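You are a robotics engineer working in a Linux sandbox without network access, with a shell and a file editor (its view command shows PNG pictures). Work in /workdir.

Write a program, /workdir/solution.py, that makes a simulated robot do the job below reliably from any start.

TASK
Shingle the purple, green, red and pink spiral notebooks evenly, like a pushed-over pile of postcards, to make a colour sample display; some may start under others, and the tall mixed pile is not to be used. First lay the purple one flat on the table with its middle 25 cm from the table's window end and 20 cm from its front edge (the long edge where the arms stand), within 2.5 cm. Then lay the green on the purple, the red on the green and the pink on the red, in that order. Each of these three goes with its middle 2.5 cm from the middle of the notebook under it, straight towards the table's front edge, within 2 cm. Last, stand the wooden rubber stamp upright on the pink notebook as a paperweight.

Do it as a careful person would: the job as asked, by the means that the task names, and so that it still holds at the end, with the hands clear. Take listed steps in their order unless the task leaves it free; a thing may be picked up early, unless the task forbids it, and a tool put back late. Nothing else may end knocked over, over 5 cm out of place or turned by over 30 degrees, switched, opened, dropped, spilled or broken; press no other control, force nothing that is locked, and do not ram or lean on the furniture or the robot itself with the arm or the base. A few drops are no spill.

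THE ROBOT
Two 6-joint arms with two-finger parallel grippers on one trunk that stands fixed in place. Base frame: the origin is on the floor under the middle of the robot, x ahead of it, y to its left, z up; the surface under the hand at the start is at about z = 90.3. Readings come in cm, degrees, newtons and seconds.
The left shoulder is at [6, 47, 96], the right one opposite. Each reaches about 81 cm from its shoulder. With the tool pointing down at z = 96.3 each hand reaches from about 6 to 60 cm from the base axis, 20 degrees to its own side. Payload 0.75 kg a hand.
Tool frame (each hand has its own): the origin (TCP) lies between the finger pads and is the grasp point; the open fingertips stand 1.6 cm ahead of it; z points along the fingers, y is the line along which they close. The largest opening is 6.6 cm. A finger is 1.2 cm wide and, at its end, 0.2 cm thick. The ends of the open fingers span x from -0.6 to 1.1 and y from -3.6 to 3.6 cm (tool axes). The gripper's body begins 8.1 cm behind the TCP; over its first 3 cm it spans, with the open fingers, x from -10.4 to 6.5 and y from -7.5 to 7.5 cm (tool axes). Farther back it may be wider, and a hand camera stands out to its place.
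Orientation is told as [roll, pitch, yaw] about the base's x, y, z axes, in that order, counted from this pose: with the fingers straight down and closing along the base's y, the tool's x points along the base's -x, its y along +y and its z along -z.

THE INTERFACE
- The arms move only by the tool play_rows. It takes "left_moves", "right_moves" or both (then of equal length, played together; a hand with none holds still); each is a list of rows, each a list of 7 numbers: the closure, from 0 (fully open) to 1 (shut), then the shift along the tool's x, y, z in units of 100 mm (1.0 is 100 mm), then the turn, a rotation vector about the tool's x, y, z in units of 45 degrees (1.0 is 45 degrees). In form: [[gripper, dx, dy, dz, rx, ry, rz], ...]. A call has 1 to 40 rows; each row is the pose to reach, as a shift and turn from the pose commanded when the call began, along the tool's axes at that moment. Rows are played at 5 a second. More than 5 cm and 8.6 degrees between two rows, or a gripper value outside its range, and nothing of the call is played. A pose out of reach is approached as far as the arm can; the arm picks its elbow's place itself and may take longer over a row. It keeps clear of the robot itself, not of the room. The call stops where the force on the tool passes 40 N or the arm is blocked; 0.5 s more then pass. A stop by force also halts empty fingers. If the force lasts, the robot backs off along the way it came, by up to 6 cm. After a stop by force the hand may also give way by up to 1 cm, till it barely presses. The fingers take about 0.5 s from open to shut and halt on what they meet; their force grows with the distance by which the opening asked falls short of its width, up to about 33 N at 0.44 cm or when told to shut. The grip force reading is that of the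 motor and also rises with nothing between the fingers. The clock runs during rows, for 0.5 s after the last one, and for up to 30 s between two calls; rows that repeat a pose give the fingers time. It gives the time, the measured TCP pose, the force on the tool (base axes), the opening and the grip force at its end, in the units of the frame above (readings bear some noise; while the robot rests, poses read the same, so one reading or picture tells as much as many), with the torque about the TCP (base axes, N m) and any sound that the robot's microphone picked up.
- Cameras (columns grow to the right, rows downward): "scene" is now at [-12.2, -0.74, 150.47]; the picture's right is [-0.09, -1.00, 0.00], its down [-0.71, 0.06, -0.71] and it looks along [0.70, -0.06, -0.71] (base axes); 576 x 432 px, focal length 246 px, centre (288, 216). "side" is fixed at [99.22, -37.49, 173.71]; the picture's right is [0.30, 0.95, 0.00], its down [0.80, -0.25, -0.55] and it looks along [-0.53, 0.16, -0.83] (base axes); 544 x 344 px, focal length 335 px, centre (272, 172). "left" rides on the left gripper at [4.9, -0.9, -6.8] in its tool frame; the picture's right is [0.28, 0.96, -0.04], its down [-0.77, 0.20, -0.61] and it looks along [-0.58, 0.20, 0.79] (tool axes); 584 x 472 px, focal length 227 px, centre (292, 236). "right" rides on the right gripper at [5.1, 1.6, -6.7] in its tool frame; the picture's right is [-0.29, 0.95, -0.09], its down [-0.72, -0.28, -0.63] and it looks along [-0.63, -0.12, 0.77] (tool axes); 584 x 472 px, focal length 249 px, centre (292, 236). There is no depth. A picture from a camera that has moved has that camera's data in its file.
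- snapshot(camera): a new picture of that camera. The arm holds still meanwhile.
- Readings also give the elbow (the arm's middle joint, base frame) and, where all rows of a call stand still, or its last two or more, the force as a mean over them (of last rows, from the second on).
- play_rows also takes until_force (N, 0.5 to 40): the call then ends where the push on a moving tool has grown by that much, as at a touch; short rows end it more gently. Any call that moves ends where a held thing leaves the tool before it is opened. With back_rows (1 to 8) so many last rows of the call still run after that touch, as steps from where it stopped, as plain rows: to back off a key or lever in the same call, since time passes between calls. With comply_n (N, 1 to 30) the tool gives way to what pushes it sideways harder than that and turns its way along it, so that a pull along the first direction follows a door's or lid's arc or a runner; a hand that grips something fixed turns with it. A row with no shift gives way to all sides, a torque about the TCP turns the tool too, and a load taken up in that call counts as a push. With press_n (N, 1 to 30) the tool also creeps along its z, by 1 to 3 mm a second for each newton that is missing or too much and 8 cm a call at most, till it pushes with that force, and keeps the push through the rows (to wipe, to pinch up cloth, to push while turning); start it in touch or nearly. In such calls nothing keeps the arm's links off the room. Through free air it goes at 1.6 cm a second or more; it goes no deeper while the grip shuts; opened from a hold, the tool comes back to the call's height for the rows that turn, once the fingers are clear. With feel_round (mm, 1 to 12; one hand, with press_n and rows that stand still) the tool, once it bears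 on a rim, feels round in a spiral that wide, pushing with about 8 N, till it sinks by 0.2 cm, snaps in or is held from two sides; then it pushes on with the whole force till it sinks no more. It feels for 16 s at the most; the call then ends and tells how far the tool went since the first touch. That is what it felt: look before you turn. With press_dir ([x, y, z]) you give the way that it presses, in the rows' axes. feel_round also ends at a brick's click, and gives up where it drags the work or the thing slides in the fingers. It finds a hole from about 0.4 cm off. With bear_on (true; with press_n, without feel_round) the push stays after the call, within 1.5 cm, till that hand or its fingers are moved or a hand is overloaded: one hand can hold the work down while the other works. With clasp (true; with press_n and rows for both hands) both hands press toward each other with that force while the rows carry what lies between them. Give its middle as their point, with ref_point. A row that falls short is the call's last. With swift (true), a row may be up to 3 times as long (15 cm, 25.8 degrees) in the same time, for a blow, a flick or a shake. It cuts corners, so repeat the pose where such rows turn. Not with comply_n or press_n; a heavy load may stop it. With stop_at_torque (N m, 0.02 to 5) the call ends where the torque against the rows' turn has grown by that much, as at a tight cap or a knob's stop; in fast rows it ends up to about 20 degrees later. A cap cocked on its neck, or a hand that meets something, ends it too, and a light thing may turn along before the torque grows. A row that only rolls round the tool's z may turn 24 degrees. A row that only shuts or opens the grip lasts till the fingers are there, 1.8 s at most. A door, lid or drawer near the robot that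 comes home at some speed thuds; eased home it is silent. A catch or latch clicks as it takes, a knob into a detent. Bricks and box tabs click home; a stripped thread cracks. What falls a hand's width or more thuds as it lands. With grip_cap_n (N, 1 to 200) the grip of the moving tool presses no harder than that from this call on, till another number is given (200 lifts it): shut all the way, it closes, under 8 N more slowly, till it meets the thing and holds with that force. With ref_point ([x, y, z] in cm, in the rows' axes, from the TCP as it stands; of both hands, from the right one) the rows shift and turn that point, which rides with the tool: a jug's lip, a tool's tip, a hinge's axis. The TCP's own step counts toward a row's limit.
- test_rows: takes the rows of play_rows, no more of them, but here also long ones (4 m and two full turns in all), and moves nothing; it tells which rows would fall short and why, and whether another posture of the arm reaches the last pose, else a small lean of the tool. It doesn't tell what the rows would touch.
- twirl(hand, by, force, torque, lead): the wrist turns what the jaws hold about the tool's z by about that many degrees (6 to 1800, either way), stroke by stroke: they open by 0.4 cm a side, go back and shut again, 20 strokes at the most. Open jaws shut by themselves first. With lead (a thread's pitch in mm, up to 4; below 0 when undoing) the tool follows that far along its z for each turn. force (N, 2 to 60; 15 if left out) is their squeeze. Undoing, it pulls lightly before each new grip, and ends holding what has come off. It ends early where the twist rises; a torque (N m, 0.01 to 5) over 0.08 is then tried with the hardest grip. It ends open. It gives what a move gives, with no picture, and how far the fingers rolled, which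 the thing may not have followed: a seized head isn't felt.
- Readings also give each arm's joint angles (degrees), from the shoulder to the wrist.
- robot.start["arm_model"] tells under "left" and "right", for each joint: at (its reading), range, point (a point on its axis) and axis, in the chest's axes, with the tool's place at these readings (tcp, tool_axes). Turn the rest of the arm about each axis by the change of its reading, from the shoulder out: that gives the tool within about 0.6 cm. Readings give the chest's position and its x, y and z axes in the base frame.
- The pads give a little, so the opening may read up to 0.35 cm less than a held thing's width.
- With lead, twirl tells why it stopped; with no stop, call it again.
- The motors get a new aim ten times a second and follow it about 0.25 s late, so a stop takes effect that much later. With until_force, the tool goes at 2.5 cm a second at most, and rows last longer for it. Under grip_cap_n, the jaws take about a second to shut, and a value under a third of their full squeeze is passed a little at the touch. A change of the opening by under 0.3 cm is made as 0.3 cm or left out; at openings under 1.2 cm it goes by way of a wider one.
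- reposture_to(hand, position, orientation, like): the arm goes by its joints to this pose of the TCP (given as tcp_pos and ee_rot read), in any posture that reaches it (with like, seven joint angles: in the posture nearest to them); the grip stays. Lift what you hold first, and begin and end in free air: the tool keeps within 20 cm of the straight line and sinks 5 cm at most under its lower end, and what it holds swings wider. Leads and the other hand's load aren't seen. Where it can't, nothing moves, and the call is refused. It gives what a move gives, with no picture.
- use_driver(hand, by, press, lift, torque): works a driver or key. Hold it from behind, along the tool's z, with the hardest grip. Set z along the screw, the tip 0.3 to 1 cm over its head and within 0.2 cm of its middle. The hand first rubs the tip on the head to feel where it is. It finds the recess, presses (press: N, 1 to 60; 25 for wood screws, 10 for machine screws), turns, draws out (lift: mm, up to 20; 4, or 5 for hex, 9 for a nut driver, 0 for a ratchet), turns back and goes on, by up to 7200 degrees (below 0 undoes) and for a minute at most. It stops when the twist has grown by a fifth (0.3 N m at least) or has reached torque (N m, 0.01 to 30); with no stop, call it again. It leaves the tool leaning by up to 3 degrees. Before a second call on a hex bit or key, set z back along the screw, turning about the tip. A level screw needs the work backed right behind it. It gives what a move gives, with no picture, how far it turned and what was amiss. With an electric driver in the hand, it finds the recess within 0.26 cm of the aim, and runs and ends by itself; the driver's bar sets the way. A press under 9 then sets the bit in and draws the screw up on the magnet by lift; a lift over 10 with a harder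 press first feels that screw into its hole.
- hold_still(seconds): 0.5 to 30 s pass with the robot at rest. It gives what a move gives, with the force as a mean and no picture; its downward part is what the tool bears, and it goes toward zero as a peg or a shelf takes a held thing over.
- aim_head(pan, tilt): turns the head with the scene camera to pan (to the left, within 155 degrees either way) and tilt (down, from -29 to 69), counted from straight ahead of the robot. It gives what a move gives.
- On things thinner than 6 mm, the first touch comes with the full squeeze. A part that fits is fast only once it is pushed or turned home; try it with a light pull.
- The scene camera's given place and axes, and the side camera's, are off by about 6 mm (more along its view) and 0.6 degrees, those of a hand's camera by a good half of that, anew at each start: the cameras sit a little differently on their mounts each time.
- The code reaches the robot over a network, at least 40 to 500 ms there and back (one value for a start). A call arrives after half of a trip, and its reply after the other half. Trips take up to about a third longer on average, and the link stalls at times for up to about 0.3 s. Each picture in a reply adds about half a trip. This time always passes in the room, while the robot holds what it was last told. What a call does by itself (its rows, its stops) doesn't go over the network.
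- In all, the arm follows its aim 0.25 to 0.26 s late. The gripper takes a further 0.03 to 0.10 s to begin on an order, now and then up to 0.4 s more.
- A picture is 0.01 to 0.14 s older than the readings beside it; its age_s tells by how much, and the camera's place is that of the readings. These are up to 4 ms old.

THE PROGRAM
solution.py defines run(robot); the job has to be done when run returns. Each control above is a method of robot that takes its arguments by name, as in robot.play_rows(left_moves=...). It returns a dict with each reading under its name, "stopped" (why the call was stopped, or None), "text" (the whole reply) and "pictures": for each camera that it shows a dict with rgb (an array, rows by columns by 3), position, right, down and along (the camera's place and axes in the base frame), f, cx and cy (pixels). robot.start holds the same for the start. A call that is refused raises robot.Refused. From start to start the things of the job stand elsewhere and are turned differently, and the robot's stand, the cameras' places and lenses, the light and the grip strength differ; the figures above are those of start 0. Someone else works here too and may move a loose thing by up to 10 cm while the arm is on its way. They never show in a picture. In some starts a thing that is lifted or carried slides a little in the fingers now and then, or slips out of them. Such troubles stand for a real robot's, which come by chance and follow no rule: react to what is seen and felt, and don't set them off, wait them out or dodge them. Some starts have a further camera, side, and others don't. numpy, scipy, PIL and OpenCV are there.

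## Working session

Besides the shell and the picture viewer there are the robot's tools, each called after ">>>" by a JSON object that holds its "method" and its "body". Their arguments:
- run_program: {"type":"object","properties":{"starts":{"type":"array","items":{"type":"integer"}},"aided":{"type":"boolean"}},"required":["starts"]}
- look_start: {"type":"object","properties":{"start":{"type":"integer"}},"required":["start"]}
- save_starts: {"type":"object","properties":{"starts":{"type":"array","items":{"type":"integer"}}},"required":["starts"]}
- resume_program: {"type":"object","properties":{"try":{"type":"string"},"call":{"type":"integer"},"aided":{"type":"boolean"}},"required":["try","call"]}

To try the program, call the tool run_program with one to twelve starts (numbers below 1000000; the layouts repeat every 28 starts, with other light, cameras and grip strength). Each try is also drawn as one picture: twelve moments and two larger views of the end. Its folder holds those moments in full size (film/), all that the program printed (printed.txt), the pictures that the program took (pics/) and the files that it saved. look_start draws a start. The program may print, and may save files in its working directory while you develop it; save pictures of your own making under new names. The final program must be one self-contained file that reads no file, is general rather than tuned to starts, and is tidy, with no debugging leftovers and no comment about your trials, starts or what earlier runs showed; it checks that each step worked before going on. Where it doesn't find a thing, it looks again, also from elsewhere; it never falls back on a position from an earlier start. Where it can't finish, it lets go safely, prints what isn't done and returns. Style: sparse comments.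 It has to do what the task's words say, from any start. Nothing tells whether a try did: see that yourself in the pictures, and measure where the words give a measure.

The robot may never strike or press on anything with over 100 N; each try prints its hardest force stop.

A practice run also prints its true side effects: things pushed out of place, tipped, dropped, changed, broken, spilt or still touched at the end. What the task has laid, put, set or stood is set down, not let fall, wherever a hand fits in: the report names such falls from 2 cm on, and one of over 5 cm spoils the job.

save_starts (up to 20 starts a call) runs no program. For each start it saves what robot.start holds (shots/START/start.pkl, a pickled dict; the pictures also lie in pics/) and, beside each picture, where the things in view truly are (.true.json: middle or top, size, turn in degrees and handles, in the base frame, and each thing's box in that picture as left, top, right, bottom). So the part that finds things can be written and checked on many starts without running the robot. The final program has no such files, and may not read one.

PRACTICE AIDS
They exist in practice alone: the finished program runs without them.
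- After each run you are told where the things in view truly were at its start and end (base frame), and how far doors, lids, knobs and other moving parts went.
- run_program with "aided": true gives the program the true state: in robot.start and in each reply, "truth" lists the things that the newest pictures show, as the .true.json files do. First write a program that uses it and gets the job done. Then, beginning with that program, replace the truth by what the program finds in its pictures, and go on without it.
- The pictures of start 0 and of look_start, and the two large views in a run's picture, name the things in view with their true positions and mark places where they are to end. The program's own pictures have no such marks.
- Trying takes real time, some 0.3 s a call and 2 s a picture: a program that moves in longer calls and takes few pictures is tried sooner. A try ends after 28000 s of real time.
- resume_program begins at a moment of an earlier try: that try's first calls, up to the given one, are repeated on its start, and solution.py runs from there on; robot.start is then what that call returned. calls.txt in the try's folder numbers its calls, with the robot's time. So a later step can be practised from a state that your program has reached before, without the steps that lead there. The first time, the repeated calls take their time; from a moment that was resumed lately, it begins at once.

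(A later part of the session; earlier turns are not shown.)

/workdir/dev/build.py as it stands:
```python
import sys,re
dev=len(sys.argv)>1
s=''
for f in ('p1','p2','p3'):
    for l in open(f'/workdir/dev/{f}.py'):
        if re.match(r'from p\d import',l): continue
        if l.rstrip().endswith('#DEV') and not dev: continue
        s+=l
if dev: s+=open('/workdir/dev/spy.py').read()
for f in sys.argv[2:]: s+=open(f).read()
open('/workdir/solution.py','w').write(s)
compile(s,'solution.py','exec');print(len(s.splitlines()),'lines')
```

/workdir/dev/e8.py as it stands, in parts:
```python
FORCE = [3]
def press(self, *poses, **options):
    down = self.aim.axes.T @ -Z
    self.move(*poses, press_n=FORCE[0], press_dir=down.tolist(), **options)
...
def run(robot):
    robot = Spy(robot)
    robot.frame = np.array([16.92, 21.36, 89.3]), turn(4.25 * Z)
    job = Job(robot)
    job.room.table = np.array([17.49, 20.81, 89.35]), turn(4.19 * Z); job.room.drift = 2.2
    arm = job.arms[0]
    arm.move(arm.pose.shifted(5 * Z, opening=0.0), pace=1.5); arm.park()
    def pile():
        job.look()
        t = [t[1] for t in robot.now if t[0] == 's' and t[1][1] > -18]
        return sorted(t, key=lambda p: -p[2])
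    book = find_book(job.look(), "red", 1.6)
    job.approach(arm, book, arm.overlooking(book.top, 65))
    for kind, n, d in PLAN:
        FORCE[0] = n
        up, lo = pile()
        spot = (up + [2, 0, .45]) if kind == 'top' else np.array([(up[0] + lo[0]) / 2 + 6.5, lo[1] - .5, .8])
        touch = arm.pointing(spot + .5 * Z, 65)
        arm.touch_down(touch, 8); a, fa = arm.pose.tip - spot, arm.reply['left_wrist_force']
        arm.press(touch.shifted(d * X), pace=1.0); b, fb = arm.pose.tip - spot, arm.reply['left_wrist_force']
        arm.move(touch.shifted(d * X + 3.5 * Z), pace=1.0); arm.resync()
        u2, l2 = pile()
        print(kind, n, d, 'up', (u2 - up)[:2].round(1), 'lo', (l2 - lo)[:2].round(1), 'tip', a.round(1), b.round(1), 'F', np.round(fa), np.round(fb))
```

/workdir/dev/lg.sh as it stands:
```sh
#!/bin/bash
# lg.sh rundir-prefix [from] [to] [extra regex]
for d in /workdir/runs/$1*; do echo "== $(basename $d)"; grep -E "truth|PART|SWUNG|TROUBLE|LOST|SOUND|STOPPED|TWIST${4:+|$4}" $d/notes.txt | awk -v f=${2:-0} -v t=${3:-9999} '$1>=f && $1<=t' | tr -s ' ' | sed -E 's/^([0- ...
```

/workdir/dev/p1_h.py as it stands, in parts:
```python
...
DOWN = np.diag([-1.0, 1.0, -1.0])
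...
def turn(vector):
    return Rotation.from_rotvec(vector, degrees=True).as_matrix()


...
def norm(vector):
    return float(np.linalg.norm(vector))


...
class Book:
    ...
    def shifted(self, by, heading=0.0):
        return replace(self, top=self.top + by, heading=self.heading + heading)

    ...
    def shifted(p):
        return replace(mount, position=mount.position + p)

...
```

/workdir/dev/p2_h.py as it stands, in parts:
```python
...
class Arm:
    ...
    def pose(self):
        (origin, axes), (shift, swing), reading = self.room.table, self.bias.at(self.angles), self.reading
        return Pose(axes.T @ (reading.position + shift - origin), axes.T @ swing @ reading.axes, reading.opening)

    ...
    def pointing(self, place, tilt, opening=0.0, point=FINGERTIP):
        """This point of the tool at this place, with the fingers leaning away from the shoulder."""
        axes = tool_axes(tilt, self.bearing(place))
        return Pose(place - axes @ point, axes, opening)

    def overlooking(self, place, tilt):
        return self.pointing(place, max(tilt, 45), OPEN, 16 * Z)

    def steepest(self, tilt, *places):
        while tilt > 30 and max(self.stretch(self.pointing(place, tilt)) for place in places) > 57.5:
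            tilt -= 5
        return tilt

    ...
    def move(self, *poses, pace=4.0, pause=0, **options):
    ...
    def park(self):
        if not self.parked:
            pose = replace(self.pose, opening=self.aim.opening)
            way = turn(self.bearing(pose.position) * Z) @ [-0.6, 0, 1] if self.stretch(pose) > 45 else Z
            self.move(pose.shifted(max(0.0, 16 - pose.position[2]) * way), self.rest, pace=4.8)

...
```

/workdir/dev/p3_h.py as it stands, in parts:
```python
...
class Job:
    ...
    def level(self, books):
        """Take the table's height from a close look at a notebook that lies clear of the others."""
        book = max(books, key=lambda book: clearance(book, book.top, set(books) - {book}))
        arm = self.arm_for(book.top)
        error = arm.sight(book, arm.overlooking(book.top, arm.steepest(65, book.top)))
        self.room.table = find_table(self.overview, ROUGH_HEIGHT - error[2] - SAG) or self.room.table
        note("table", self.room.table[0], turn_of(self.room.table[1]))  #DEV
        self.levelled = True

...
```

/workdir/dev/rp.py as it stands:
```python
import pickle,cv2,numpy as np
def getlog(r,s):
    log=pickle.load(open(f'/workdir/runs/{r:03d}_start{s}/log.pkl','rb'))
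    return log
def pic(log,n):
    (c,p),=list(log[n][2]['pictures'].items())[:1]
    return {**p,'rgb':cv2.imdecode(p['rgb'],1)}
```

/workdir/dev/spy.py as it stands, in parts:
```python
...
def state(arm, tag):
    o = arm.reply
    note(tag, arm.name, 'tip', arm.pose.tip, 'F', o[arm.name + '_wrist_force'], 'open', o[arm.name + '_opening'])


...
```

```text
truly, at the start (base frame, cm): spiral notebook middle [38.5, -24.5, 91.3], turned -87.0 degrees; packing table window end top [53.7, -10.5, 90.2], turned -87.0 degrees; spiral notebook middle [40.0, -24.4, 90.5], turned -87.0 degrees; spiral notebook middle [37.0, 2.5, 91.3], turned -87.0 degrees; spiral notebook middle [38.5, 2.9, 90.5], turned -87.0 degrees; rubber stamp middle [59.4, -17.9, 94.1], turned -161.0 degrees; notebook cover middle [37.0, 2.7, 91.7], turned to -0.0 degrees (shut 0.0, open 185.0); notebook cover middle [38.5, 2.7, 90.9], turned to -0.0 degrees (shut 0.0, open 185.0); notebook cover middle [38.5, -24.3, 91.7], turned to -0.0 degrees (shut 0.0, open 185.0); notebook cover middle [40.0, -24.2, 90.9], turned to -0.0 degrees (shut 0.0, open 185.0); tape end middle [39.5, -57.7, 100.8], its own corners [[35.1, -56.7, 99.1], [35.2, -59.1, 99.1], [43.9, -58.7, 102.7], [43.8, -56.3, 102.7]], 100% lying open; tape reel middle [44.9, -57.5, 97.6], turned to 0.1 degrees (shut 0.0, open 360.0); tape dispenser middle [42.9, -57.5, 94.8], turned -87.0 degrees
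truly, at the end (base frame, cm): spiral notebook middle [45.8, -11.1, 90.5], turned -85.0 degrees; packing table window end top [53.7, -10.5, 90.2], turned -87.0 degrees; spiral notebook middle [43.6, -11.2, 91.3], turned -87.0 degrees; spiral notebook middle [41.1, -11.4, 92.1], turned -86.0 degrees; spiral notebook middle [38.6, -11.1, 92.9], turned -83.0 degrees; rubber stamp middle [40.5, -11.3, 97.3], turned -144.0 degrees; tape end middle [39.5, -57.7, 100.8], its own corners [[35.1, -56.7, 99.1], [35.2, -59.1, 99.1], [43.9, -58.7, 102.7], [43.8, -56.3, 102.7]], 100% lying open; tape reel middle [44.9, -57.5, 97.6], turned to 0.1 degrees (shut 0.0, open 360.0); tape dispenser middle [42.9, -57.5, 94.8], turned -87.0 degrees; notebook cover middle [38.6, -11.3, 93.3], turned to -0.0 degrees (shut 0.0, open 185.0); notebook cover middle [41.1, -11.2, 92.5], turned to -0.0 degrees (shut 0.0, open 185.0); notebook cover middle [43.6, -11.0, 91.7], turned to -0.0 degrees (shut 0.0, open 185.0); notebook cover middle [45.8, -10.9, 90.9], turned to -0.0 degrees (shut 0.0, open 185.0); wire nippers middle [66.8, -44.7, 90.7], turned -36.0 degrees; notebook cover middle [66.0, -59.2, 94.9], turned to -0.0 degrees (shut 0.0, open 185.0)
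truly, parts that move: notebook cover turns from 0 (shut) to 185 (open) degrees: -0 at the start, -0 to -0 on the way, -0 at the end; notebook cover turns from 0 (shut) to 185 (open) degrees: -0 at the start, -0 to -0 on the way, -0 at the end; notebook cover turns from 0 (shut) to 185 (open) degrees: -0 at the start, -0 to -0 on the way, -0 at the end; notebook cover turns from 0 (shut) to 185 (open) degrees: -0 at the start, -0 to -0 on the way, -0 at the end; tape reel turns from 0 (shut) to 360 (open) degrees: 0.1 at the start, 0.1 to 0.1 on the way, 0.1 at the end; nipper handle turns from 0 (shut) to 16 (open) degrees: -0 at the start, -0 to -0 on the way, -0 at the end; notebook cover turns from 0 (shut) to 185 (open) degrees: -0 at the start, -0 to -0 on the way, -0 at the end; notebook cover turns from 0 (shut) to 185 (open) degrees: -0 at the start, -0 to -0 on the way, -0 at the end
Done.

start 717: the program ran to its end; ended at 376 s after 234 calls; force stops 0; side effects: none; picture: runs/057_start717/film.png
truly, at the start (base frame, cm): spiral notebook middle [40.7, -19.0, 90.3], turned -87.0 degrees; packing table window end top [56.1, -5.1, 89.2], turned -87.0 degrees; spiral notebook middle [42.2, -18.9, 89.5], turned -87.0 degrees; spiral notebook middle [39.5, 8.0, 90.3], turned -87.0 degrees; spiral notebook middle [40.9, 8.4, 89.5], turned -87.0 degrees; rubber stamp middle [57.6, -21.9, 93.0], turned 65.0 degrees; notebook cover middle [39.4, 8.2, 90.7], turned to -0.0 degrees (shut 0.0, open 185.0); notebook cover middle [40.9, 8.2, 89.9], turned to -0.0 degrees (shut 0.0, open 185.0); notebook cover middle [40.7, -18.8, 90.7], turned to -0.0 degrees (shut 0.0, open 185.0); notebook cover middle [42.2, -18.7, 89.9], turned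 to -0.0 degrees (shut 0.0, open 185.0); tape end middle [41.6, -52.2, 99.7], its own corners [[37.1, -51.2, 98.0], [37.2, -53.6, 98.0], [45.9, -53.2, 101.7], [45.8, -50.9, 101.7]], 100% lying open; tape reel middle [46.9, -52.0, 96.5], turned to 0.1 degrees (shut 0.0, open 360.0); tape dispenser middle [44.9, -52.1, 93.7], turned -88.0 degrees; ink pad middle [69.0, 6.3, 90.0], turned -117.0 degrees
truly, at the end (base frame, cm): spiral notebook middle [48.3, -5.9, 89.5], turned -86.0 degrees; packing table window end top [56.1, -5.1, 89.2], turned -87.0 degrees; spiral notebook middle [46.2, -6.2, 90.3], turned -85.0 degrees; spiral notebook middle [43.6, -6.4, 91.1], turned -85.0 degrees; spiral notebook middle [41.2, -6.1, 91.9], turned -86.0 degrees; rubber stamp middle [43.4, -5.8, 96.2], turned 87.0 degrees; tape end middle [41.6, -52.2, 99.7], its own corners [[37.1, -51.2, 98.0], [37.2, -53.6, 98.0], [45.9, -53.2, 101.7], [45.8, -50.9, 101.7]], 100% lying open; tape reel middle [46.9, -52.0, 96.5], turned to 0.1 degrees (shut 0.0, open 360.0); tape dispenser middle [44.9, -52.1, 93.7], turned -88.0 degrees; notebook cover middle [41.2, -6.3, 92.3], turned to -0.0 degrees (shut 0.0, open 185.0); notebook cover middle [43.6, -6.3, 91.5], turned to -0.0 degrees (shut 0.0, open 185.0); nipper handle middle [65.4, -40.2, 89.7], turned to -0.0 degrees (shut 0.0, open 16.0); wrapping film sheet middle [44.8, -76.0, 89.2], its own corners [[32.0, -59.3, 89.2], [32.0, -92.7, 89.2], [57.6, -92.7, 89.2], [57.6, -59.3, 89.2]], 100% lying open; wrapping film sheet middle [44.9, -76.1, 89.2], its own corners [[31.9, -59.5, 89.2], [32.2, -92.9, 89.2], [57.8, -92.7, 89.2], [57.5, -59.3, 89.2]], 100% lying open; notebook cover middle [46.2, -6.0, 90.7], turned to -0.0 degrees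 (shut 0.0, open 185.0); wrapping film sheet middle [45.0, -76.3, 89.2], its own corners [[31.9, -59.8, 89.2], [32.5, -93.2, 89.2], [58.1, -92.8, 89.2], [57.5, -59.4, 89.2]], 100% lying open
truly, parts that move: notebook cover turns from 0 (shut) to 185 (open) degrees: -0 at the start, -0 to -0 on the way, -0 at the end; notebook cover turns from 0 (shut) to 185 (open) degrees: -0 at the start, -0 to -0 on the way, -0 at the end; notebook cover turns from 0 (shut) to 185 (open) degrees: -0 at the start, -0 to -0 on the way, -0 at the end; notebook cover turns from 0 (shut) to 185 (open) degrees: -0 at the start, -0 to -0 on the way, -0 at the end; tape reel turns from 0 (shut) to 360 (open) degrees: 0.1 at the start, 0.1 to 0.1 on the way, 0.1 at the end; nipper handle turns from 0 (shut) to 16 (open) degrees: -0 at the start, -0 to -0 on the way, -0 at the end; notebook cover turns from 0 (shut) to 185 (open) degrees: -0 at the start, -0 to -0 on the way, -0 at the end; notebook cover turns from 0 (shut) to 185 (open) degrees: -0 at the start, -0 to -0 on the way, -0 at the end
Done.

start 718: the program ran to its end; ended at 328 s after 241 calls; force stops 0; side effects: none; picture: runs/057_start718/film.png
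truly, at the start (base frame, cm): spiral notebook middle [32.2, -17.4, 90.3], turned -84.0 degrees; packing table window end top [46.8, -2.7, 89.1], turned -84.0 degrees; spiral notebook middle [33.7, -17.2, 89.5], turned -84.0 degrees; spiral notebook middle [29.6, 9.5, 90.3], turned -84.0 degrees; spiral notebook middle [31.0, 10.0, 89.5], turned -84.0 degrees; rubber stamp middle [48.1, 3.3, 93.0], turned -80.0 degrees; notebook cover middle [32.2, -17.2, 90.7], turned to -0.0 degrees (shut 0.0, open 185.0); notebook cover middle [33.7, -17.1, 89.9], turned to -0.0 degrees (shut 0.0, open 185.0); notebook cover middle [29.5, 9.7, 90.7], turned to -0.0 degrees (shut 0.0, open 185.0); notebook cover middle [31.0, 9.8, 89.9], turned to -0.0 degrees (shut 0.0, open 185.0); marker pen middle [62.9, -10.1, 90.0], turned -26.0 degrees; ink pad middle [59.6, 8.4, 89.9], turned -81.0 degrees; wire nippers middle [56.7, -36.1, 89.6], turned -53.0 degrees; tape end middle [34.8, -50.5, 99.7], its own corners [[30.3, -49.8, 98.0], [30.5, -52.1, 98.0], [39.2, -51.3, 101.7], [39.0, -49.0, 101.7]], 100% lying open; tape reel middle [40.1, -50.0, 96.5], turned to 0.1 degrees (shut 0.0, open 360.0); tape dispenser middle [38.1, -50.2, 93.7], turned -85.0 degrees
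truly, at the end (base frame, cm): spiral notebook middle [39.3, -3.8, 89.5], turned -82.0 degrees; packing table window end top [46.8, -2.7, 89.1], turned -84.0 degrees; spiral notebook middle [37.0, -4.4, 90.3], turned -82.0 degrees; spiral notebook middle [34.7, -4.9, 91.1], turned -81.0 degrees; spiral notebook middle [32.3, -5.1, 91.9], turned -81.0 degrees; rubber stamp middle [34.4, -4.6, 96.2], turned -94.0 degrees; tape end middle [34.8, -50.5, 99.7], its own corners [[30.3, -49.8, 98.0], [30.5, -52.1, 98.0], [39.2, -51.3, 101.7], [39.0, -49.0, 101.7]], 100% lying open; tape reel middle [40.1, -50.0, 96.5], turned to 0.1 degrees (shut 0.0, open 360.0); tape dispenser middle [38.1, -50.2, 93.7], turned -85.0 degrees; wire nippers middle [56.7, -36.1, 89.6], turned -53.0 degrees; nipper handle middle [58.0, -40.0, 89.6], turned to -0.0 degrees (shut 0.0, open 16.0); notebook cover middle [61.3, -50.9, 93.9], turned to -0.0 degrees (shut 0.0, open 185.0); spiral notebook middle [61.3, -50.7, 93.5], turned -78.0 degrees; notebook cover middle [61.2, -51.3, 93.1], turned to -0.0 degrees (shut 0.0, open 185.0); spiral notebook middle [61.3, -51.5, 92.7], turned -78.0 degrees; notebook cover middle [61.2, -51.2, 92.3], turned to -0.0 degrees (shut 0.0, open 185.0)
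truly, parts that move: notebook cover turns from 0 (shut) to 185 (open) degrees: -0 at the start, -0 to -0 on the way, -0 at the end; notebook cover turns from 0 (shut) to 185 (open) degrees: -0 at the start, -0 to -0 on the way, -0 at the end; notebook cover turns from 0 (shut) to 185 (open) degrees: -0 at the start, -0 to -0 on the way, -0 at the end; notebook cover turns from 0 (shut) to 185 (open) degrees: -0 at the start, -0 to -0 on the way, -0 at the end; tape reel turns from 0 (shut) to 360 (open) degrees: 0.1 at the start, 0.1 to 0.1 on the way, 0.1 at the end; nipper handle turns from 0 (shut) to 16 (open) degrees: -0 at the start, -0 to -0 on the way, -0 at the end; notebook cover turns from 0 (shut) to 185 (open) degrees: -0 at the start, -0 to -0 on the way, -0 at the end; notebook cover turns from 0 (shut) to 185 (open) degrees: -0 at the start, -0 to -0 on the way, -0 at the end
Done.

start 719: the program ran to its end; ended at 371 s after 228 calls; force stops 0; side effects: none; picture: runs/057_start719/film.png
truly, at the start (base frame, cm): spiral notebook middle [36.6, -25.4, 90.8], turned -94.0 degrees; packing table window end top [53.6, -13.5, 89.7], turned -94.0 degrees; spiral notebook middle [38.1, -25.5, 90.0], turned -94.0 degrees; spiral notebook middle [38.7, 1.5, 90.8], turned -94.0 degrees; spiral notebook middle [40.3, 1.7, 90.0], turned -94.0 degrees; rubber stamp middle [66.2, -37.1, 93.6], turned 8.0 degrees; notebook cover middle [38.8, 1.7, 91.2], turned to -0.0 degrees (shut 0.0, open 185.0); notebook cover middle [40.3, 1.6, 90.4], turned to -0.0 degrees (shut 0.0, open 185.0); notebook cover middle [36.7, -25.2, 91.2], turned to -0.0 degrees (shut 0.0, open 185.0); notebook cover middle [38.2, -25.4, 90.4], turned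 to -0.0 degrees (shut 0.0, open 185.0); tape end middle [33.4, -58.5, 100.2], its own corners [[29.1, -57.0, 98.5], [28.9, -59.3, 98.5], [37.6, -60.1, 102.2], [37.8, -57.7, 102.2]], 100% lying open; tape reel middle [38.7, -59.0, 97.0], turned to 0.1 degrees (shut 0.0, open 360.0); tape dispenser middle [36.7, -58.8, 94.3], turned -95.0 degrees; wire nippers middle [57.8, -47.1, 90.2], turned -122.0 degrees; nipper handle middle [54.6, -49.7, 90.2], turned to -0.0 degrees (shut 0.0, open 16.0)
truly, at the end (base frame, cm): spiral notebook middle [45.1, -12.8, 90.0], turned -92.0 degrees; packing table window end top [53.6, -13.5, 89.7], turned -94.0 degrees; spiral notebook middle [43.3, -12.9, 90.8], turned -93.0 degrees; spiral notebook middle [41.0, -13.1, 91.6], turned -93.0 degrees; spiral notebook middle [38.9, -12.7, 92.4], turned -91.0 degrees; rubber stamp middle [39.8, -13.1, 96.8], turned 44.0 degrees; tape end middle [33.4, -58.5, 100.2], its own corners [[29.1, -57.0, 98.5], [28.9, -59.3, 98.5], [37.6, -60.1, 102.2], [37.8, -57.7, 102.2]], 100% lying open; tape reel middle [38.7, -59.0, 97.0], turned to 0.1 degrees (shut 0.0, open 360.0); tape dispenser middle [36.7, -58.8, 94.3], turned -95.0 degrees; nipper handle middle [54.6, -49.7, 90.2], turned to -0.0 degrees (shut 0.0, open 16.0); wire nippers middle [57.8, -47.1, 90.2], turned -122.0 degrees; notebook cover middle [38.9, -12.9, 92.8], turned to -0.0 degrees (shut 0.0, open 185.0); notebook cover middle [41.0, -12.9, 92.0], turned to -0.0 degrees (shut 0.0, open 185.0); notebook cover middle [59.5, -63.5, 94.4], turned to -0.0 degrees (shut 0.0, open 185.0); spiral notebook middle [59.5, -63.3, 94.0], turned -88.0 degrees; notebook cover middle [59.3, -63.9, 93.6], turned to -0.0 degrees (shut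 0.0, open 185.0)
truly, parts that move: notebook cover turns from 0 (shut) to 185 (open) degrees: -0 at the start, -0 to -0 on the way, -0 at the end; notebook cover turns from 0 (shut) to 185 (open) degrees: -0 at the start, -0 to -0 on the way, -0 at the end; notebook cover turns from 0 (shut) to 185 (open) degrees: -0 at the start, -0 to -0 on the way, -0 at the end; notebook cover turns from 0 (shut) to 185 (open) degrees: -0 at the start, -0 to -0 on the way, -0 at the end; tape reel turns from 0 (shut) to 360 (open) degrees: 0.1 at the start, 0.1 to 0.1 on the way, 0.1 at the end; nipper handle turns from 0 (shut) to 16 (open) degrees: -0 at the start, -0 to -0 on the way, -0 at the end; notebook cover turns from 0 (shut) to 185 (open) degrees: -0 at the start, -0 to -0 on the way, -0 at the end; notebook cover turns from 0 (shut) to 185 (open) degrees: -0 at the start, -0 to -0 on the way, -0 at the end
Done.

start 720: the program ran to its end; ended at 487 s after 328 calls; force stops 0; side effects: none; picture: runs/057_start720/film.png
truly, at the start (base frame, cm): spiral notebook middle [39.2, -16.2, 90.2], turned -97.0 degrees; packing table window end top [56.7, -5.0, 89.1], turned -97.0 degrees; spiral notebook middle [40.7, -16.4, 89.4], turned -97.0 degrees; spiral notebook middle [42.5, 10.6, 90.2], turned -97.0 degrees; spiral notebook middle [44.0, 10.8, 89.4], turned -97.0 degrees; rubber stamp middle [60.8, -12.8, 93.0], turned -157.0 degrees; notebook cover middle [42.5, 10.8, 90.6], turned to -0.0 degrees (shut 0.0, open 185.0); notebook cover middle [44.0, 10.6, 89.8], turned to -0.0 degrees (shut 0.0, open 185.0); notebook cover middle [39.3, -16.0, 90.6], turned to -0.0 degrees (shut 0.0, open 185.0); notebook cover middle [40.7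, -16.2, 89.8], turned to -0.0 degrees (shut 0.0, open 185.0); tape end middle [34.5, -49.1, 99.6], its own corners [[30.3, -47.4, 97.9], [30.0, -49.8, 97.9], [38.6, -50.8, 101.6], [38.9, -48.5, 101.6]], 100% lying open; tape reel middle [39.9, -49.8, 96.4], turned to 0.1 degrees (shut 0.0, open 360.0); tape dispenser middle [37.9, -49.5, 93.7], turned -97.0 degrees
truly, at the end (base frame, cm): spiral notebook middle [48.0, -3.6, 89.4], turned -92.0 degrees; packing table window end top [56.7, -5.0, 89.1], turned -97.0 degrees; spiral notebook middle [46.3, -3.6, 90.2], turned -98.0 degrees; spiral notebook middle [43.5, -2.8, 91.0], turned -99.0 degrees; spiral notebook middle [41.5, -1.7, 91.8], turned -102.0 degrees; rubber stamp middle [43.2, -2.3, 96.2], turned -139.0 degrees; tape end middle [34.5, -49.1, 99.6], its own corners [[30.3, -47.4, 97.9], [30.0, -49.8, 97.9], [38.6, -50.8, 101.6], [38.9, -48.5, 101.6]], 100% lying open; tape reel middle [39.9, -49.8, 96.4], turned to 0.1 degrees (shut 0.0, open 360.0); tape dispenser middle [37.9, -49.5, 93.7], turned -97.0 degrees; wrapping film sheet middle [33.8, -73.1, 89.1], its own corners [[23.9, -54.5, 89.1], [18.4, -87.4, 89.1], [43.6, -91.7, 89.1], [49.2, -58.7, 89.1]], 100% lying open; wrapping film sheet middle [33.8, -73.2, 89.1], its own corners [[23.8, -54.7, 89.1], [18.6, -87.7, 89.1], [43.9, -91.7, 89.1], [49.1, -58.7, 89.1]], 100% lying open; wrapping film sheet middle [33.9, -73.4, 89.1], its own corners [[23.8, -55.0, 89.1], [18.7, -88.0, 89.1], [44.1, -91.9, 89.1], [49.1, -58.9, 89.1]], 100% lying open; notebook cover middle [60.4, -55.2, 93.8], turned to -0.0 degrees (shut 0.0, open 185.0); notebook cover middle [57.8, -61.5, 94.6], turned to -0.0 degrees (shut 0.0, open 185.0); spiral notebook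 middle [60.4, -55.0, 93.4], turned -91.0 degrees; notebook cover middle [60.2, -55.6, 93.0], turned to -0.0 degrees (shut 0.0, open 185.0)
truly, parts that move: notebook cover turns from 0 (shut) to 185 (open) degrees: -0 at the start, -0 to -0 on the way, -0 at the end; notebook cover turns from 0 (shut) to 185 (open) degrees: -0 at the start, -0 to -0 on the way, -0 at the end; notebook cover turns from 0 (shut) to 185 (open) degrees: -0 at the start, -0 to -0 on the way, -0 at the end; notebook cover turns from 0 (shut) to 185 (open) degrees: -0 at the start, -0 to -0 on the way, -0 at the end; tape reel turns from 0 (shut) to 360 (open) degrees: 0.1 at the start, 0.1 to 0.1 on the way, 0.1 at the end; notebook cover turns from 0 (shut) to 185 (open) degrees: -0 at the start, -0 to -0 on the way, -0 at the end; nipper handle turns from 0 (shut) to 16 (open) degrees: -0 at the start, -0 to -0 on the way, -0 at the end; notebook cover turns from 0 (shut) to 185 (open) degrees: -0 at the start, -0 to -0 on the way, -0 at the end
Setback: the right arm stopped: stopped in row 3 (right hand): the held thing left the tool; the commanded pose is now the measured one
Done.

start 721: the program ran to its end; ended at 384 s after 248 calls; force stops 0; side effects: none; picture: runs/057_start721/film.png
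truly, at the start (base frame, cm): spiral notebook middle [31.7, -15.9, 90.4], turned -86.0 degrees; packing table window end top [46.7, -1.5, 89.3], turned -86.0 degrees; spiral notebook middle [33.2, -15.8, 89.6], turned -86.0 degrees; spiral notebook middle [29.7, 11.0, 90.4], turned -86.0 degrees; spiral notebook middle [31.1, 11.5, 89.6], turned -86.0 degrees; rubber stamp middle [52.2, 2.5, 93.2], turned 131.0 degrees; notebook cover middle [29.7, 11.2, 90.8], turned to -0.0 degrees (shut 0.0, open 185.0); notebook cover middle [31.2, 11.3, 90.0], turned to -0.0 degrees (shut 0.0, open 185.0); notebook cover middle [31.7, -15.7, 90.8], turned to -0.0 degrees (shut 0.0, open 185.0); notebook cover middle [33.2, -15.6, 90.0], turned to -0.0 degrees (shut 0.0, open 185.0); wire nippers middle [55.6, -32.2, 89.8], turned -73.0 degrees; nipper handle middle [55.5, -36.4, 89.8], turned to -0.0 degrees (shut 0.0, open 16.0); tape reel middle [38.9, -48.7, 96.6], turned to 0.1 degrees (shut 0.0, open 360.0); tape dispenser middle [36.9, -48.9, 93.9], turned -86.0 degrees; marker pen middle [67.8, -15.0, 90.2], turned -63.0 degrees; spiral notebook middle [60.1, -49.8, 93.6], turned -79.0 degrees
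truly, at the end (base frame, cm): spiral notebook middle [38.6, -2.0, 89.6], turned -82.0 degrees; packing table window end top [46.7, -1.5, 89.3], turned -86.0 degrees; spiral notebook middle [36.7, -2.6, 90.4], turned -82.0 degrees; spiral notebook middle [34.2, -2.6, 91.2], turned -87.0 degrees; spiral notebook middle [31.8, -2.3, 92.0], turned -86.0 degrees; rubber stamp middle [33.6, -2.0, 96.4], turned 114.0 degrees; tape end middle [33.6, -49.1, 99.8], its own corners [[29.1, -48.2, 98.1], [29.3, -50.6, 98.1], [37.9, -50.0, 101.8], [37.8, -47.6, 101.8]], 100% lying open; tape reel middle [38.9, -48.7, 96.6], turned to 0.1 degrees (shut 0.0, open 360.0); tape dispenser middle [36.9, -48.9, 93.9], turned -86.0 degrees; wire nippers middle [55.6, -32.2, 89.8], turned -73.0 degrees; nipper handle middle [55.5, -36.4, 89.8], turned to -0.0 degrees (shut 0.0, open 16.0); notebook cover middle [60.1, -50.0, 94.0], turned to -0.0 degrees (shut 0.0, open 185.0); spiral notebook middle [60.1, -49.8, 93.6], turned -79.0 degrees; notebook cover middle [60.0, -50.5, 93.2], turned to -0.0 degrees (shut 0.0, open 185.0); spiral notebook middle [60.0, -50.6, 92.8], turned -79.0 degrees; notebook cover middle [59.9, -50.3, 92.4], turned to -0.0 degrees (shut 0.0, open 185.0)
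truly, parts that move: notebook cover turns from 0 (shut) to 185 (open) degrees: -0 at the start, -0 to -0 on the way, -0 at the end; notebook cover turns from 0 (shut) to 185 (open) degrees: -0 at the start, -0 to -0 on the way, -0 at the end; notebook cover turns from 0 (shut) to 185 (open) degrees: -0 at the start, -0 to -0 on the way, -0 at the end; notebook cover turns from 0 (shut) to 185 (open) degrees: -0 at the start, -0 to -0 on the way, -0 at the end; nipper handle turns from 0 (shut) to 16 (open) degrees: -0 at the start, -0 to -0 on the way, -0 at the end; tape reel turns from 0 (shut) to 360 (open) degrees: 0.1 at the start, 0.1 to 0.1 on the way, 0.1 at the end; notebook cover turns from 0 (shut) to 185 (open) degrees: -0 at the start, -0 to -0 on the way, -0 at the end; notebook cover turns from 0 (shut) to 185 (open) degrees: -0 at the start, -0 to -0 on the way, -0 at the end
Done.
```

```bash
cd /workdir/dev; python3 build.py; python3 fin.py 57 | cut -c1-200; python3 pp.py 57; grep -c -E "LOST|SOUND|TWIST|NUDGED|PART" ../runs/057*/notes.txt | sed 's/.*start//; s/.notes.txt//' | tr '\n' ' '; echo; bash lg.sh 057_start720 | cut -c1-2200; grep -E "table|true frame|locate purple|align" ../runs/057_start713/notes.txt | head -8 | tr -s ' ' | cut -c1-170
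```

```text
1286 lines
57 544 (-0.7 -0.3 y1 t0) (0.8 -0.1 y2 t0) (0.1 -0.2 y3 t0) (0.1 0.2 y3 t0) stamp [ 1.2 -0.3  4.4] 0
57 553 (0.1 -0.3 y4 t0) (0.3 -0.3 y6 t0) (-0.2 0.3 y-3 t0) (0.1 0.4 y-1 t0) stamp [2.3 0.1 4.4] 0
57 712 (0.1 -0.6 y2 t0) (-0.2 -0.2 y1 t0) (-0.0 0.0 y3 t0) (0.3 0.3 y5 t0) stamp [ 2.4 -0.3  4.4] 0
57 713 (-0.6 1.1 y1 t0) (0.4 0.4 y0 t0) (0.0 -0.3 y2 t0) (-0.0 0.2 y1 t0) stamp [ 2.3 -0.4  4.4] 0
57 714 (-0.1 0.0 y1 t0) (0.7 -0.1 y-1 t0) (-0.2 -0.0 y2 t0) (-0.5 0.2 y2 t0) stamp [ 2.3 -0.5  4.3] 0
57 715 (0.6 -0.3 y3 t0) (0.1 -0.1 y2 t0) (-0.2 -0.2 y2 t0) (0.2 0.4 y1 t0) stamp [ 1.8 -0.6  4.3] 0
57 716 (0.1 -0.2 y2 t0) (0.3 0.0 y-0 t0) (-0.0 -0.1 y1 t0) (0.0 0.4 y4 t0) stamp [ 1.9 -0.3  4.4] 0
57 717 (0.2 -0.5 y1 t0) (0.4 -0.2 y2 t0) (-0.1 -0.1 y2 t0) (0.1 0.4 y1 t0) stamp [2.2 0.2 4.3] 0
57 718 (0.4 -0.4 y2 t0) (0.2 -0.4 y2 t0) (0.2 -0.3 y3 t0) (0.1 0.0 y3 t0) stamp [2.1 0.3 4.3] 0
57 719 (-0.5 0.0 y2 t0) (0.7 -0.2 y1 t0) (0.2 -0.4 y1 t0) (0.4 0.2 y3 t0) stamp [ 0.9 -0.3  4.4] 0
57 720 (-0.8 0.3 y5 t0) (0.8 -0.2 y-1 t0) (-0.4 0.5 y-2 t0) (0.4 0.8 y-5 t0) stamp [ 1.8 -0.4  4.4] 0
57 721 (-0.1 0.1 y4 t0) (0.6 -0.5 y4 t0) (0.0 0.2 y-1 t0) (0.1 0.5 y-0 t0) stamp [1.8 0.2 4.4] 0
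[0.09, 0.02, 1.62] [0.36, 0.34, 2.07]
l top 9 lower [1.  1.  1.  1.  1.1 1.1] upper [1.  1.  1.1 1.1]
l patch 0 lower  upper 
r top 68 lower [0.  0.2 0.8 0.9 1.  1.3] upper [0.2 0.8 1.  1.2]
r patch 4 lower [0.  0.3 0.7 0.9 0.9 1. ] upper [0.9 0.9 0.9 1. ]
   057_start720 129 w3.2 [-6.8 -0.1] up [-5.9  0.2] lo [0. 0.] step 3.8 gap 2.2 tip [0.4 0.3 0. ] zd 0.1
544:1 553:0 712:1 713:0 714:0 715:0 716:0 717:0 718:0 719:1 720:6 721:0 
== 057_start720
0 s[12. -38.3 1.1] y0 s[13.5 -38.3 0.3] y0 s[12. -11.3 1.1] y0 s[13.5 -10.9 0.3] y0 r[33. -32.2 3.9] y-60|18 s[10.9 -38.6 1.1] y0 s[13.1 -38.2 0.3] y0|29 s[8.4 -38.9 1.1] y0|39 s[3. -39.2 1.1] y0 s[7.8 -38.5 0.3] y0|51 s[4.2 -24.8 5.3] y1 t11|55 STOPPED stopped in row 3 (right hand): the held thing left the tool; the commanded pose is now the measured one|55 TROUBLE the right arm stopped: stopped in row 3 (right hand): the held thing left the tool; the commanded pose is now the measu|58 s[16.7 -25.3 0.3] y4|68 s[19.2 -24.7 0.3] y5|78 s[2.3 -39.1 0.3] y0|96 s[13. -24.5 5.5] y0 t25|105 s[17.5 -24.9 1.1] y-1|118 s[11.5 -11.3 1.1] y0|129 s[9.4 -11.6 1.1] y-1 s[13.2 -10.9 0.3] y0|140 s[3.5 -11.4 0.7] y-5 t7|140 PARTT [-0.4 -8.4 -0.]|149 s[12.4 -12.2 0.8] y-4 t4 s[22.3 -11.1 0.3] y1|149 PARTT [-4.9 0.2 -0.]|179 s[9.6 -12.2 0.3] y-3|179 PARTF [-2. 0.1 -0.]|188 track LOST red [9.3 -12.1 1.2] -3.2|192 s[8. -12.3 0.3] y-3|206 s[3. -12.6 0.3] y-3|224 s[3.3 -24.3 6.9] y1 t8|228 s[11.4 -24.3 6.4] y0 t25|237 s[15.9 -24.3 1.9] y-3|263 s[14.6 -24.4 1.9] y-2|270 s[22.6 -11.2 0.3] y1|274 s[2.8 -10.4 0.3] y1|287 s[3. -23.6 7.4] y0 t8|291 s[8.2 -23.7 6.9] y0 t25|299 s[12.5 -23.6 2.7] y-5|318 r[14.1 -24.1 10.2] y-42 t1|328 r[14.3 -24. 7.1] y-42
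0 0s true frame [27.13 15.11 89.3 ] -4.04
4 6s table [27.21 15.46 90. ] [ 0. 0. -4.03] drift -0.36
5 6s locate purple [ 12.47 -38.93 1.6 ] 360.16 [1. 1. 1. 1. 1. 1. 1. 1.] err [ 0.48 -0.77 0.1 ] 0.12
7 9s align right purple [ 0.66 -0.09 0.63 2.03 -0.02 -0.29] [1. 1. 1. 1. 1. 1. 1. 1.] drift 0.0
7 9s table [27.81 15.7 89.07] [ 0. 0. -4.02]
9 12s locate purple [ 12.69 -39.55 1.6 ] 360.16 [1. 1. 1. 1. 1. 1. 1. 1.] err [ 0.7 -1.38 0.1 ] 0.12
11 15s align right purple [ 1.48 -0.43 -0.22 1.98 0.13 -0.35] [1. 1. 1. 1. 1. 1. 1. 1.] drift 0.0
15 18s align right purple [ 0.01 -0.1 0.02 0.09 -0.16 -0.03] [1. 1. 1. 1. 1. 1. 1. 1.] drift 0.0
```

```bash
cd /workdir/dev; cat >> pp.py <<'E'
if len(sys.argv)>3:
    import rp
    from p1 import *
    logs={}
    for r in R:
        if np.linalg.norm(r[5])<1.5: continue
        k=int(r[0][:3]),r[0].split('start')[1]
        if k not in logs: logs[k]=rp.getlog(*k)
        L=logs[k]; P=[n for n in range(r[1],r[1]+16) if L[n][1].get('press_n')][:2]; a='left' if r[2]=='l' else 'right'
        o0,o1,o2=L[P[0]-1][2],L[P[0]][2],L[P[1]][2]
        ax=Rotation.from_euler('xyz',o1[a+'_ee_rot'],degrees=True).as_matrix()@DOWN
        h=ax[:,2]*[1,1,0];h/=norm(h);f=lambda o:np.array([np.dot(o[a+'_wrist_force'],h),o[a+'_wrist_force'][2]]).round()
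        fl=r[7]@r[5][:2]/(r[5]@r[5])
        if fl<.7 or k[1] in sys.argv[3:]: print(k[1],r[1],r[2],'P' if r[3] else 'T','lo %.1f up %.1f'%(fl,r[6]@r[5][:2]/(r[5]@r[5])),'tilt %.0f'%np.degrees(np.arcsin(-ax[2,2])),'elb %.0f'%o1[a+'_joint angles'][3],'F',f(o0),f(o1),f(o2),'z %.1f %.1f %.1f'%(r[10][2]+o0[a+'_tcp_pos'][2]-o1[a+'_tcp_pos'][2],r[10][2],r[11]))
E
python3 pp.py 57 x 720 716 | grep tilt
```

```text
716 10 r T lo 1.1 up 1.1 tilt 63 elb 120 F [-3. -4.] [-1. 13.] [15. 13.] z 0.7 -0.3 -0.2
716 21 r T lo 1.1 up 1.0 tilt 64 elb 126 F [0. 7.] [-2. 10.] [14. 14.] z 1.0 -0.3 -0.3
716 31 r T lo 1.0 up 1.1 tilt 63 elb 132 F [-3. -7.] [-4. 15.] [14.  9.] z 0.7 -0.2 -0.2
716 99 r T lo 0.9 up 0.9 tilt 64 elb 71 F [-12.   2.] [ 4. 10.] [20. 14.] z 1.1 -0.2 -0.2
716 110 r T lo 0.9 up 0.9 tilt 64 elb 76 F [-19.  -1.] [ 5. 11.] [18. 13.] z 1.1 -0.1 -0.2
716 120 r T lo 1.0 up 1.0 tilt 64 elb 82 F [-17.  -2.] [ 4. 11.] [18. 11.] z 1.0 -0.2 -0.2
716 130 r T lo 0.9 up 0.9 tilt 64 elb 87 F [-15.  -1.] [ 4. 11.] [18. 12.] z 0.9 -0.3 -0.3
719 9 r T lo 0.2 up 0.5 tilt 63 elb 124 F [-12.  -4.] [ 1. 13.] [15. 13.] z 0.8 -0.0 -0.0
719 20 r T lo 0.0 up 0.9 tilt 63 elb 128 F [-11.  -5.] [ 2. 13.] [15. 13.] z 0.8 -0.1 -0.1
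719 104 r T lo 0.2 up 0.5 tilt 64 elb 70 F [-20.  -2.] [ 8. 11.] [22. 13.] z 0.8 -0.2 -0.2
719 114 r T lo 0.0 up 0.8 tilt 64 elb 75 F [8. 2.] [15. 14.] [21. 13.] z 1.0 -0.2 -0.2
720 9 r T lo 0.1 up 0.4 tilt 64 elb 107 F [-15.  -1.] [ 0. 11.] [17. 14.] z 1.3 0.3 0.3
720 18 r T lo 0.0 up 0.9 tilt 64 elb 110 F [-7.  3.] [ 4. 11.] [17. 13.] z 1.2 0.3 0.2
720 29 r P lo 0.9 up 0.9 tilt 64 elb 103 F [-15.  -1.] [-0. 11.] [17. 14.] z 0.8 0.3 0.2
720 105 r T lo 0.0 up 0.2 tilt 55 elb 41 F [-34.  -4.] [15. 11.] [30. 13.] z 0.9 0.0 0.1
720 118 r T lo 0.1 up 0.7 tilt 54 elb 45 F [-34.  -5.] [ 7. 10.] [30. 12.] z 0.9 -0.1 -0.1
720 129 r P lo 0.0 up 0.9 tilt 44 elb 50 F [-32.  -3.] [11. 10.] [23. 12.] z 1.0 0.0 0.1
```

```bash
cd /workdir/dev; grep -E "true frame| table " ../runs/057_start720/notes.txt; python3 - <<'E'
s=open('e8.py').read()
s=s.replace("np.array([16.92, 21.36, 89.3]), turn(4.25 * Z)","np.array(TRUE[:3]), turn(TRUE[3] * Z)").replace("np.array([17.49, 20.81, 89.35]), turn(4.19 * Z); job.room.drift = 2.2","np.array(TAB[:3]), turn(TAB[3] * Z); job.room.drift = TAB[4]")
s=s.replace("job.arms[0]","job.arms[ARM]").replace("'left_wrist_force'","arm.name + '_wrist_force'").replace("arm.overlooking(book.top, 65)","arm.overlooking(book.top, arm.steepest(65, book.top))").replace("arm.pointing(spot + .5 * Z, 65)","arm.pointing(spot + .5 * Z, arm.steepest(65, spot, spot + d * X))").replace("    arm.move(arm.pose.shifted(5 * Z, opening=0.0), pace=1.5); arm.park()\n","")
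open('e8.py','w').write(s)
E
```

```text
0 0s true frame [31.97 23.23 89.1 ] -7.02
4 6s table [30.97 21.59 90.  ] [ 0.    0.   -7.47] drift -2.15
7 10s table [31.75 22.01 88.88] [ 0.    0.   -7.46]
```

```bash
cd /workdir/dev; cat > st.py <<'E'
TRUE=[31.97,23.23,89.1,-7.02];TAB=[31.75,22.01,88.88,-7.46,-2.1];ARM=1
PLAN=[('top',3,1.5),('patch',12,-2),('patch',12,2),('patch',9,-2),('patch',9,2),('patch',6.5,-1.5),('patch',6.5,2),('top',12,-2),('top',12,2),('top',9,-2),('top',9,2),('top',16,-2)]
E
python3 build.py dev st.py res.py e8.py
```

```text
1453 lines
```

>>> {"method": "resume_program", "body": {"try": "057_start720", "call": 129, "aided": true}}

```text
start 720: the program crashed; ended at 209 s after 11 calls; force stops 0; side effects: none; picture: runs/058_start720/film.png
truly, at the start (base frame, cm): spiral notebook middle [39.2, -16.2, 90.2], turned -97.0 degrees; packing table window end top [56.7, -5.0, 89.1], turned -97.0 degrees; spiral notebook middle [40.7, -16.4, 89.4], turned -97.0 degrees; spiral notebook middle [42.5, 10.6, 90.2], turned -97.0 degrees; spiral notebook middle [44.0, 10.8, 89.4], turned -97.0 degrees; rubber stamp middle [60.8, -12.8, 93.0], turned -157.0 degrees; notebook cover middle [42.5, 10.8, 90.6], turned to -0.0 degrees (shut 0.0, open 185.0); notebook cover middle [44.0, 10.6, 89.8], turned to -0.0 degrees (shut 0.0, open 185.0); notebook cover middle [39.3, -16.0, 90.6], turned to -0.0 degrees (shut 0.0, open 185.0); notebook cover middle [40.7, -16.2, 89.8], turned to -0.0 degrees (shut 0.0, open 185.0); tape end middle [34.5, -49.1, 99.6], its own corners [[30.3, -47.4, 97.9], [30.0, -49.8, 97.9], [38.6, -50.8, 101.6], [38.9, -48.5, 101.6]], 100% lying open; tape reel middle [39.9, -49.8, 96.4], turned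 to 0.1 degrees (shut 0.0, open 360.0); tape dispenser middle [37.9, -49.5, 93.7], turned -97.0 degrees
truly, at the end (base frame, cm): spiral notebook middle [48.0, -3.6, 89.4], turned -92.0 degrees; packing table window end top [56.7, -5.0, 89.1], turned -97.0 degrees; spiral notebook middle [46.3, -3.6, 90.2], turned -98.0 degrees; spiral notebook middle [39.9, 10.6, 90.2], turned -98.0 degrees; spiral notebook middle [43.7, 10.8, 89.4], turned -97.0 degrees; rubber stamp middle [60.8, -12.8, 93.0], turned -157.0 degrees; notebook cover middle [39.9, 10.8, 90.6], turned to -0.0 degrees (shut 0.0, open 185.0); notebook cover middle [43.7, 10.6, 89.8], turned to -0.0 degrees (shut 0.0, open 185.0); notebook cover middle [46.3, -3.4, 90.6], turned to -0.0 degrees (shut 0.0, open 185.0); notebook cover middle [48.0, -3.4, 89.8], turned to -0.0 degrees (shut 0.0, open 185.0); ink pad middle [79.5, 2.1, 89.9], turned -100.0 degrees
truly, parts that move: notebook cover turns from 0 (shut) to 185 (open) degrees: -0 at the start, -0 to -0 on the way, -0 at the end; notebook cover turns from 0 (shut) to 185 (open) degrees: -0 at the start, -0 to -0 on the way, -0 at the end; notebook cover turns from 0 (shut) to 185 (open) degrees: -0 at the start, -0 to -0 on the way, -0 at the end; notebook cover turns from 0 (shut) to 185 (open) degrees: -0 at the start, -0 to -0 on the way, -0 at the end; tape reel turns from 0 (shut) to 360 (open) degrees: 0.1 at the start, 0.1 to 0.1 on the way, 0.1 at the end; notebook cover turns from 0 (shut) to 185 (open) degrees: -0 at the start, -0 to -0 on the way, -0 at the end; nipper handle turns from 0 (shut) to 16 (open) degrees: -0 at the start, -0 to -0 on the way, -0 at the end; notebook cover turns from 0 (shut) to 185 (open) degrees: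 -0 at the start, -0 to -0 on the way, -0 at the end
Traceback (most recent call last):
  File "solution.py", line 1449, in run
    arm.touch_down(touch, 8); a, fa = arm.pose.tip - spot, arm.reply[arm.name + '_wrist_force']
    ~~~~~~~~~~~~~~^^^^^^^^^^
  File "solution.py", line 673, in touch_down
    self.press(pose, FIRM_PRESS, pause=pause)
    ~~~~~~~~~~^^^^^^^^^^^^^^^^^^^^^^^^^^^^^^^
  File "solution.py", line 1429, in press
    self.move(*poses, press_n=FORCE[0], press_dir=down.tolist(), **options)
    ~~~~~~~~~^^^^^^^^^^^^^^^^^^^^^^^^^^^^^^^^^^^^^^^^^^^^^^^^^^^^^^^^^^^^^^
  File "solution.py", line 634, in move
    path += path[-1].steps_to(self.as_read(pose), pace)
                              ~~~~~~~~~~~~^^^^^^
  File "solution.py", line 603, in as_read
    return Pose(origin + axes @ pose.position - shift, swing.T @ axes @ pose.axes, pose.opening)
                                ^^^^^^^^^^^^^
AttributeError: 'float' object has no attribute 'position'
```

```bash
cd /workdir/dev; sed -i 's/^def press(self, \*poses, \*\*options):/def press(self, pose, force=0, **options):/; s/self.move(\*poses, press_n=FORCE/self.move(pose, press_n=FORCE/' e8.py; python3 build.py dev st.py res.py e8.py
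```

```text
1453 lines
```

>>> {"method": "resume_program", "body": {"try": "057_start720", "call": 129, "aided": true}}

```text
start 720: the program ran to its end; ended at 300 s after 95 calls; force stops 0; side effects: none; picture: runs/059_start720/film.png
truly, at the start (base frame, cm): spiral notebook middle [39.2, -16.2, 90.2], turned -97.0 degrees; packing table window end top [56.7, -5.0, 89.1], turned -97.0 degrees; spiral notebook middle [40.7, -16.4, 89.4], turned -97.0 degrees; spiral notebook middle [42.5, 10.6, 90.2], turned -97.0 degrees; spiral notebook middle [44.0, 10.8, 89.4], turned -97.0 degrees; rubber stamp middle [60.8, -12.8, 93.0], turned -157.0 degrees; notebook cover middle [42.5, 10.8, 90.6], turned to -0.0 degrees (shut 0.0, open 185.0); notebook cover middle [44.0, 10.6, 89.8], turned to -0.0 degrees (shut 0.0, open 185.0); notebook cover middle [39.3, -16.0, 90.6], turned to -0.0 degrees (shut 0.0, open 185.0); notebook cover middle [40.7, -16.2, 89.8], turned to -0.0 degrees (shut 0.0, open 185.0); tape end middle [34.5, -49.1, 99.6], its own corners [[30.3, -47.4, 97.9], [30.0, -49.8, 97.9], [38.6, -50.8, 101.6], [38.9, -48.5, 101.6]], 100% lying open; tape reel middle [39.9, -49.8, 96.4], turned to 0.1 degrees (shut 0.0, open 360.0); tape dispenser middle [37.9, -49.5, 93.7], turned -97.0 degrees
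truly, at the end (base frame, cm): spiral notebook middle [48.0, -3.6, 89.4], turned -92.0 degrees; packing table window end top [56.7, -5.0, 89.1], turned -97.0 degrees; spiral notebook middle [46.3, -3.6, 90.2], turned -98.0 degrees; spiral notebook middle [35.3, 10.7, 90.2], turned -106.0 degrees; spiral notebook middle [38.4, 10.3, 89.4], turned -99.0 degrees; rubber stamp middle [60.8, -12.8, 93.0], turned -157.0 degrees; notebook cover middle [35.4, 10.8, 90.6], turned to -0.0 degrees (shut 0.0, open 185.0); notebook cover middle [38.4, 10.1, 89.8], turned to -0.0 degrees (shut 0.0, open 185.0); notebook cover middle [46.3, -3.4, 90.6], turned to -0.0 degrees (shut 0.0, open 185.0); notebook cover middle [48.0, -3.4, 89.8], turned to -0.0 degrees (shut 0.0, open 185.0); ink pad middle [79.5, 2.1, 89.9], turned -100.0 degrees
truly, parts that move: notebook cover turns from 0 (shut) to 185 (open) degrees: -0 at the start, -0 to -0 on the way, -0 at the end; notebook cover turns from 0 (shut) to 185 (open) degrees: -0 at the start, -0 to -0 on the way, -0 at the end; notebook cover turns from 0 (shut) to 185 (open) degrees: -0 at the start, -0 to -0 on the way, -0 at the end; notebook cover turns from 0 (shut) to 185 (open) degrees: -0 at the start, -0 to -0 on the way, -0 at the end; tape reel turns from 0 (shut) to 360 (open) degrees: 0.1 at the start, 0.1 to 0.1 on the way, 0.1 at the end; notebook cover turns from 0 (shut) to 185 (open) degrees: -0 at the start, -0 to -0 on the way, -0 at the end; notebook cover turns from 0 (shut) to 185 (open) degrees: -0 at the start, -0 to -0 on the way, -0 at the end; notebook cover turns from 0 (shut) to 185 (open) degrees: -0 at the start, -0 to -0 on the way, -0 at the end
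top 3 1.5 up [ 1.  -0.1] lo [0. 0.] tip [0.3 0.6 0.1] [1.2 0.6 0. ] F [2. 5. 9.] [-18. -23.   2.]
patch 12 -2 up [-1.3 -0.2] lo [-1.2 -0.2] tip [0.5 0.6 0. ] [-0.1  0.3  0. ] F [ 8. 12. 14.] [20. 21. 16.]
patch 12 2 up [1.1 0. ] lo [1.2 0. ] tip [0.4 0.7 0. ] [1.6 1.1 0. ] F [10. 15. 10.] [-19. -22.   5.]
patch 9 -2 up [-1.5 -0.1] lo [-1.4 -0.1] tip [0.2 0.4 0.2] [-0.6  0.4  0. ] F [4. 4. 6.] [20. 21. 11.]
patch 9 2 up [1.5 0.2] lo [1.4 0.1] tip [0.4 0.3 0. ] [1.9 0.6 0. ] F [6. 9. 9.] [-18. -22.   3.]
patch 6.5 -1.5 up [-1.3 -0.3] lo [-1.3 -0.3] tip [0.1 0.4 0. ] [-0.5  0.3  0. ] F [13. 17.  8.] [20. 22.  9.]
patch 6.5 2 up [0. 0.] lo [0. 0.] tip [0.4 0.3 0. ] [2.3 0.3 0.4] F [14. 21.  4.] [-19. -25.  -2.]
top 12 -2 up [-3.3  0.2] lo [-0.9 -0.3] tip [ 0.2  0.6 -0. ] [-0.4  0.4 -0. ] F [13. 21. 13.] [18. 21. 13.]
top 12 2 up [1.1 0. ] lo [-0.   0.1] tip [ 0.1  0.7 -0. ] [ 1.2  0.9 -0. ] F [ 9. 18. 14.] [-15. -21.   4.]
top 9 -2 up [-1.5 -0.2] lo [-1.3 -0.3] tip [ 0.2  0.6 -0. ] [-0.6  0.4 -0. ] F [11. 22. 13.] [17. 22. 14.]
top 9 2 up [ 1.5 -0. ] lo [-0.   0.1] tip [ 0.2  0.4 -0. ] [1.7 0.4 0. ] F [10. 20. 12.] [-15. -24.   1.]
top 16 -2 up [-1.9 -0.1] lo [-1.8 -0.3] tip [ 0.3  0.5 -0.1] [-0.3  0.4 -0. ] F [10. 16. 20.] [17. 21. 20.]
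```

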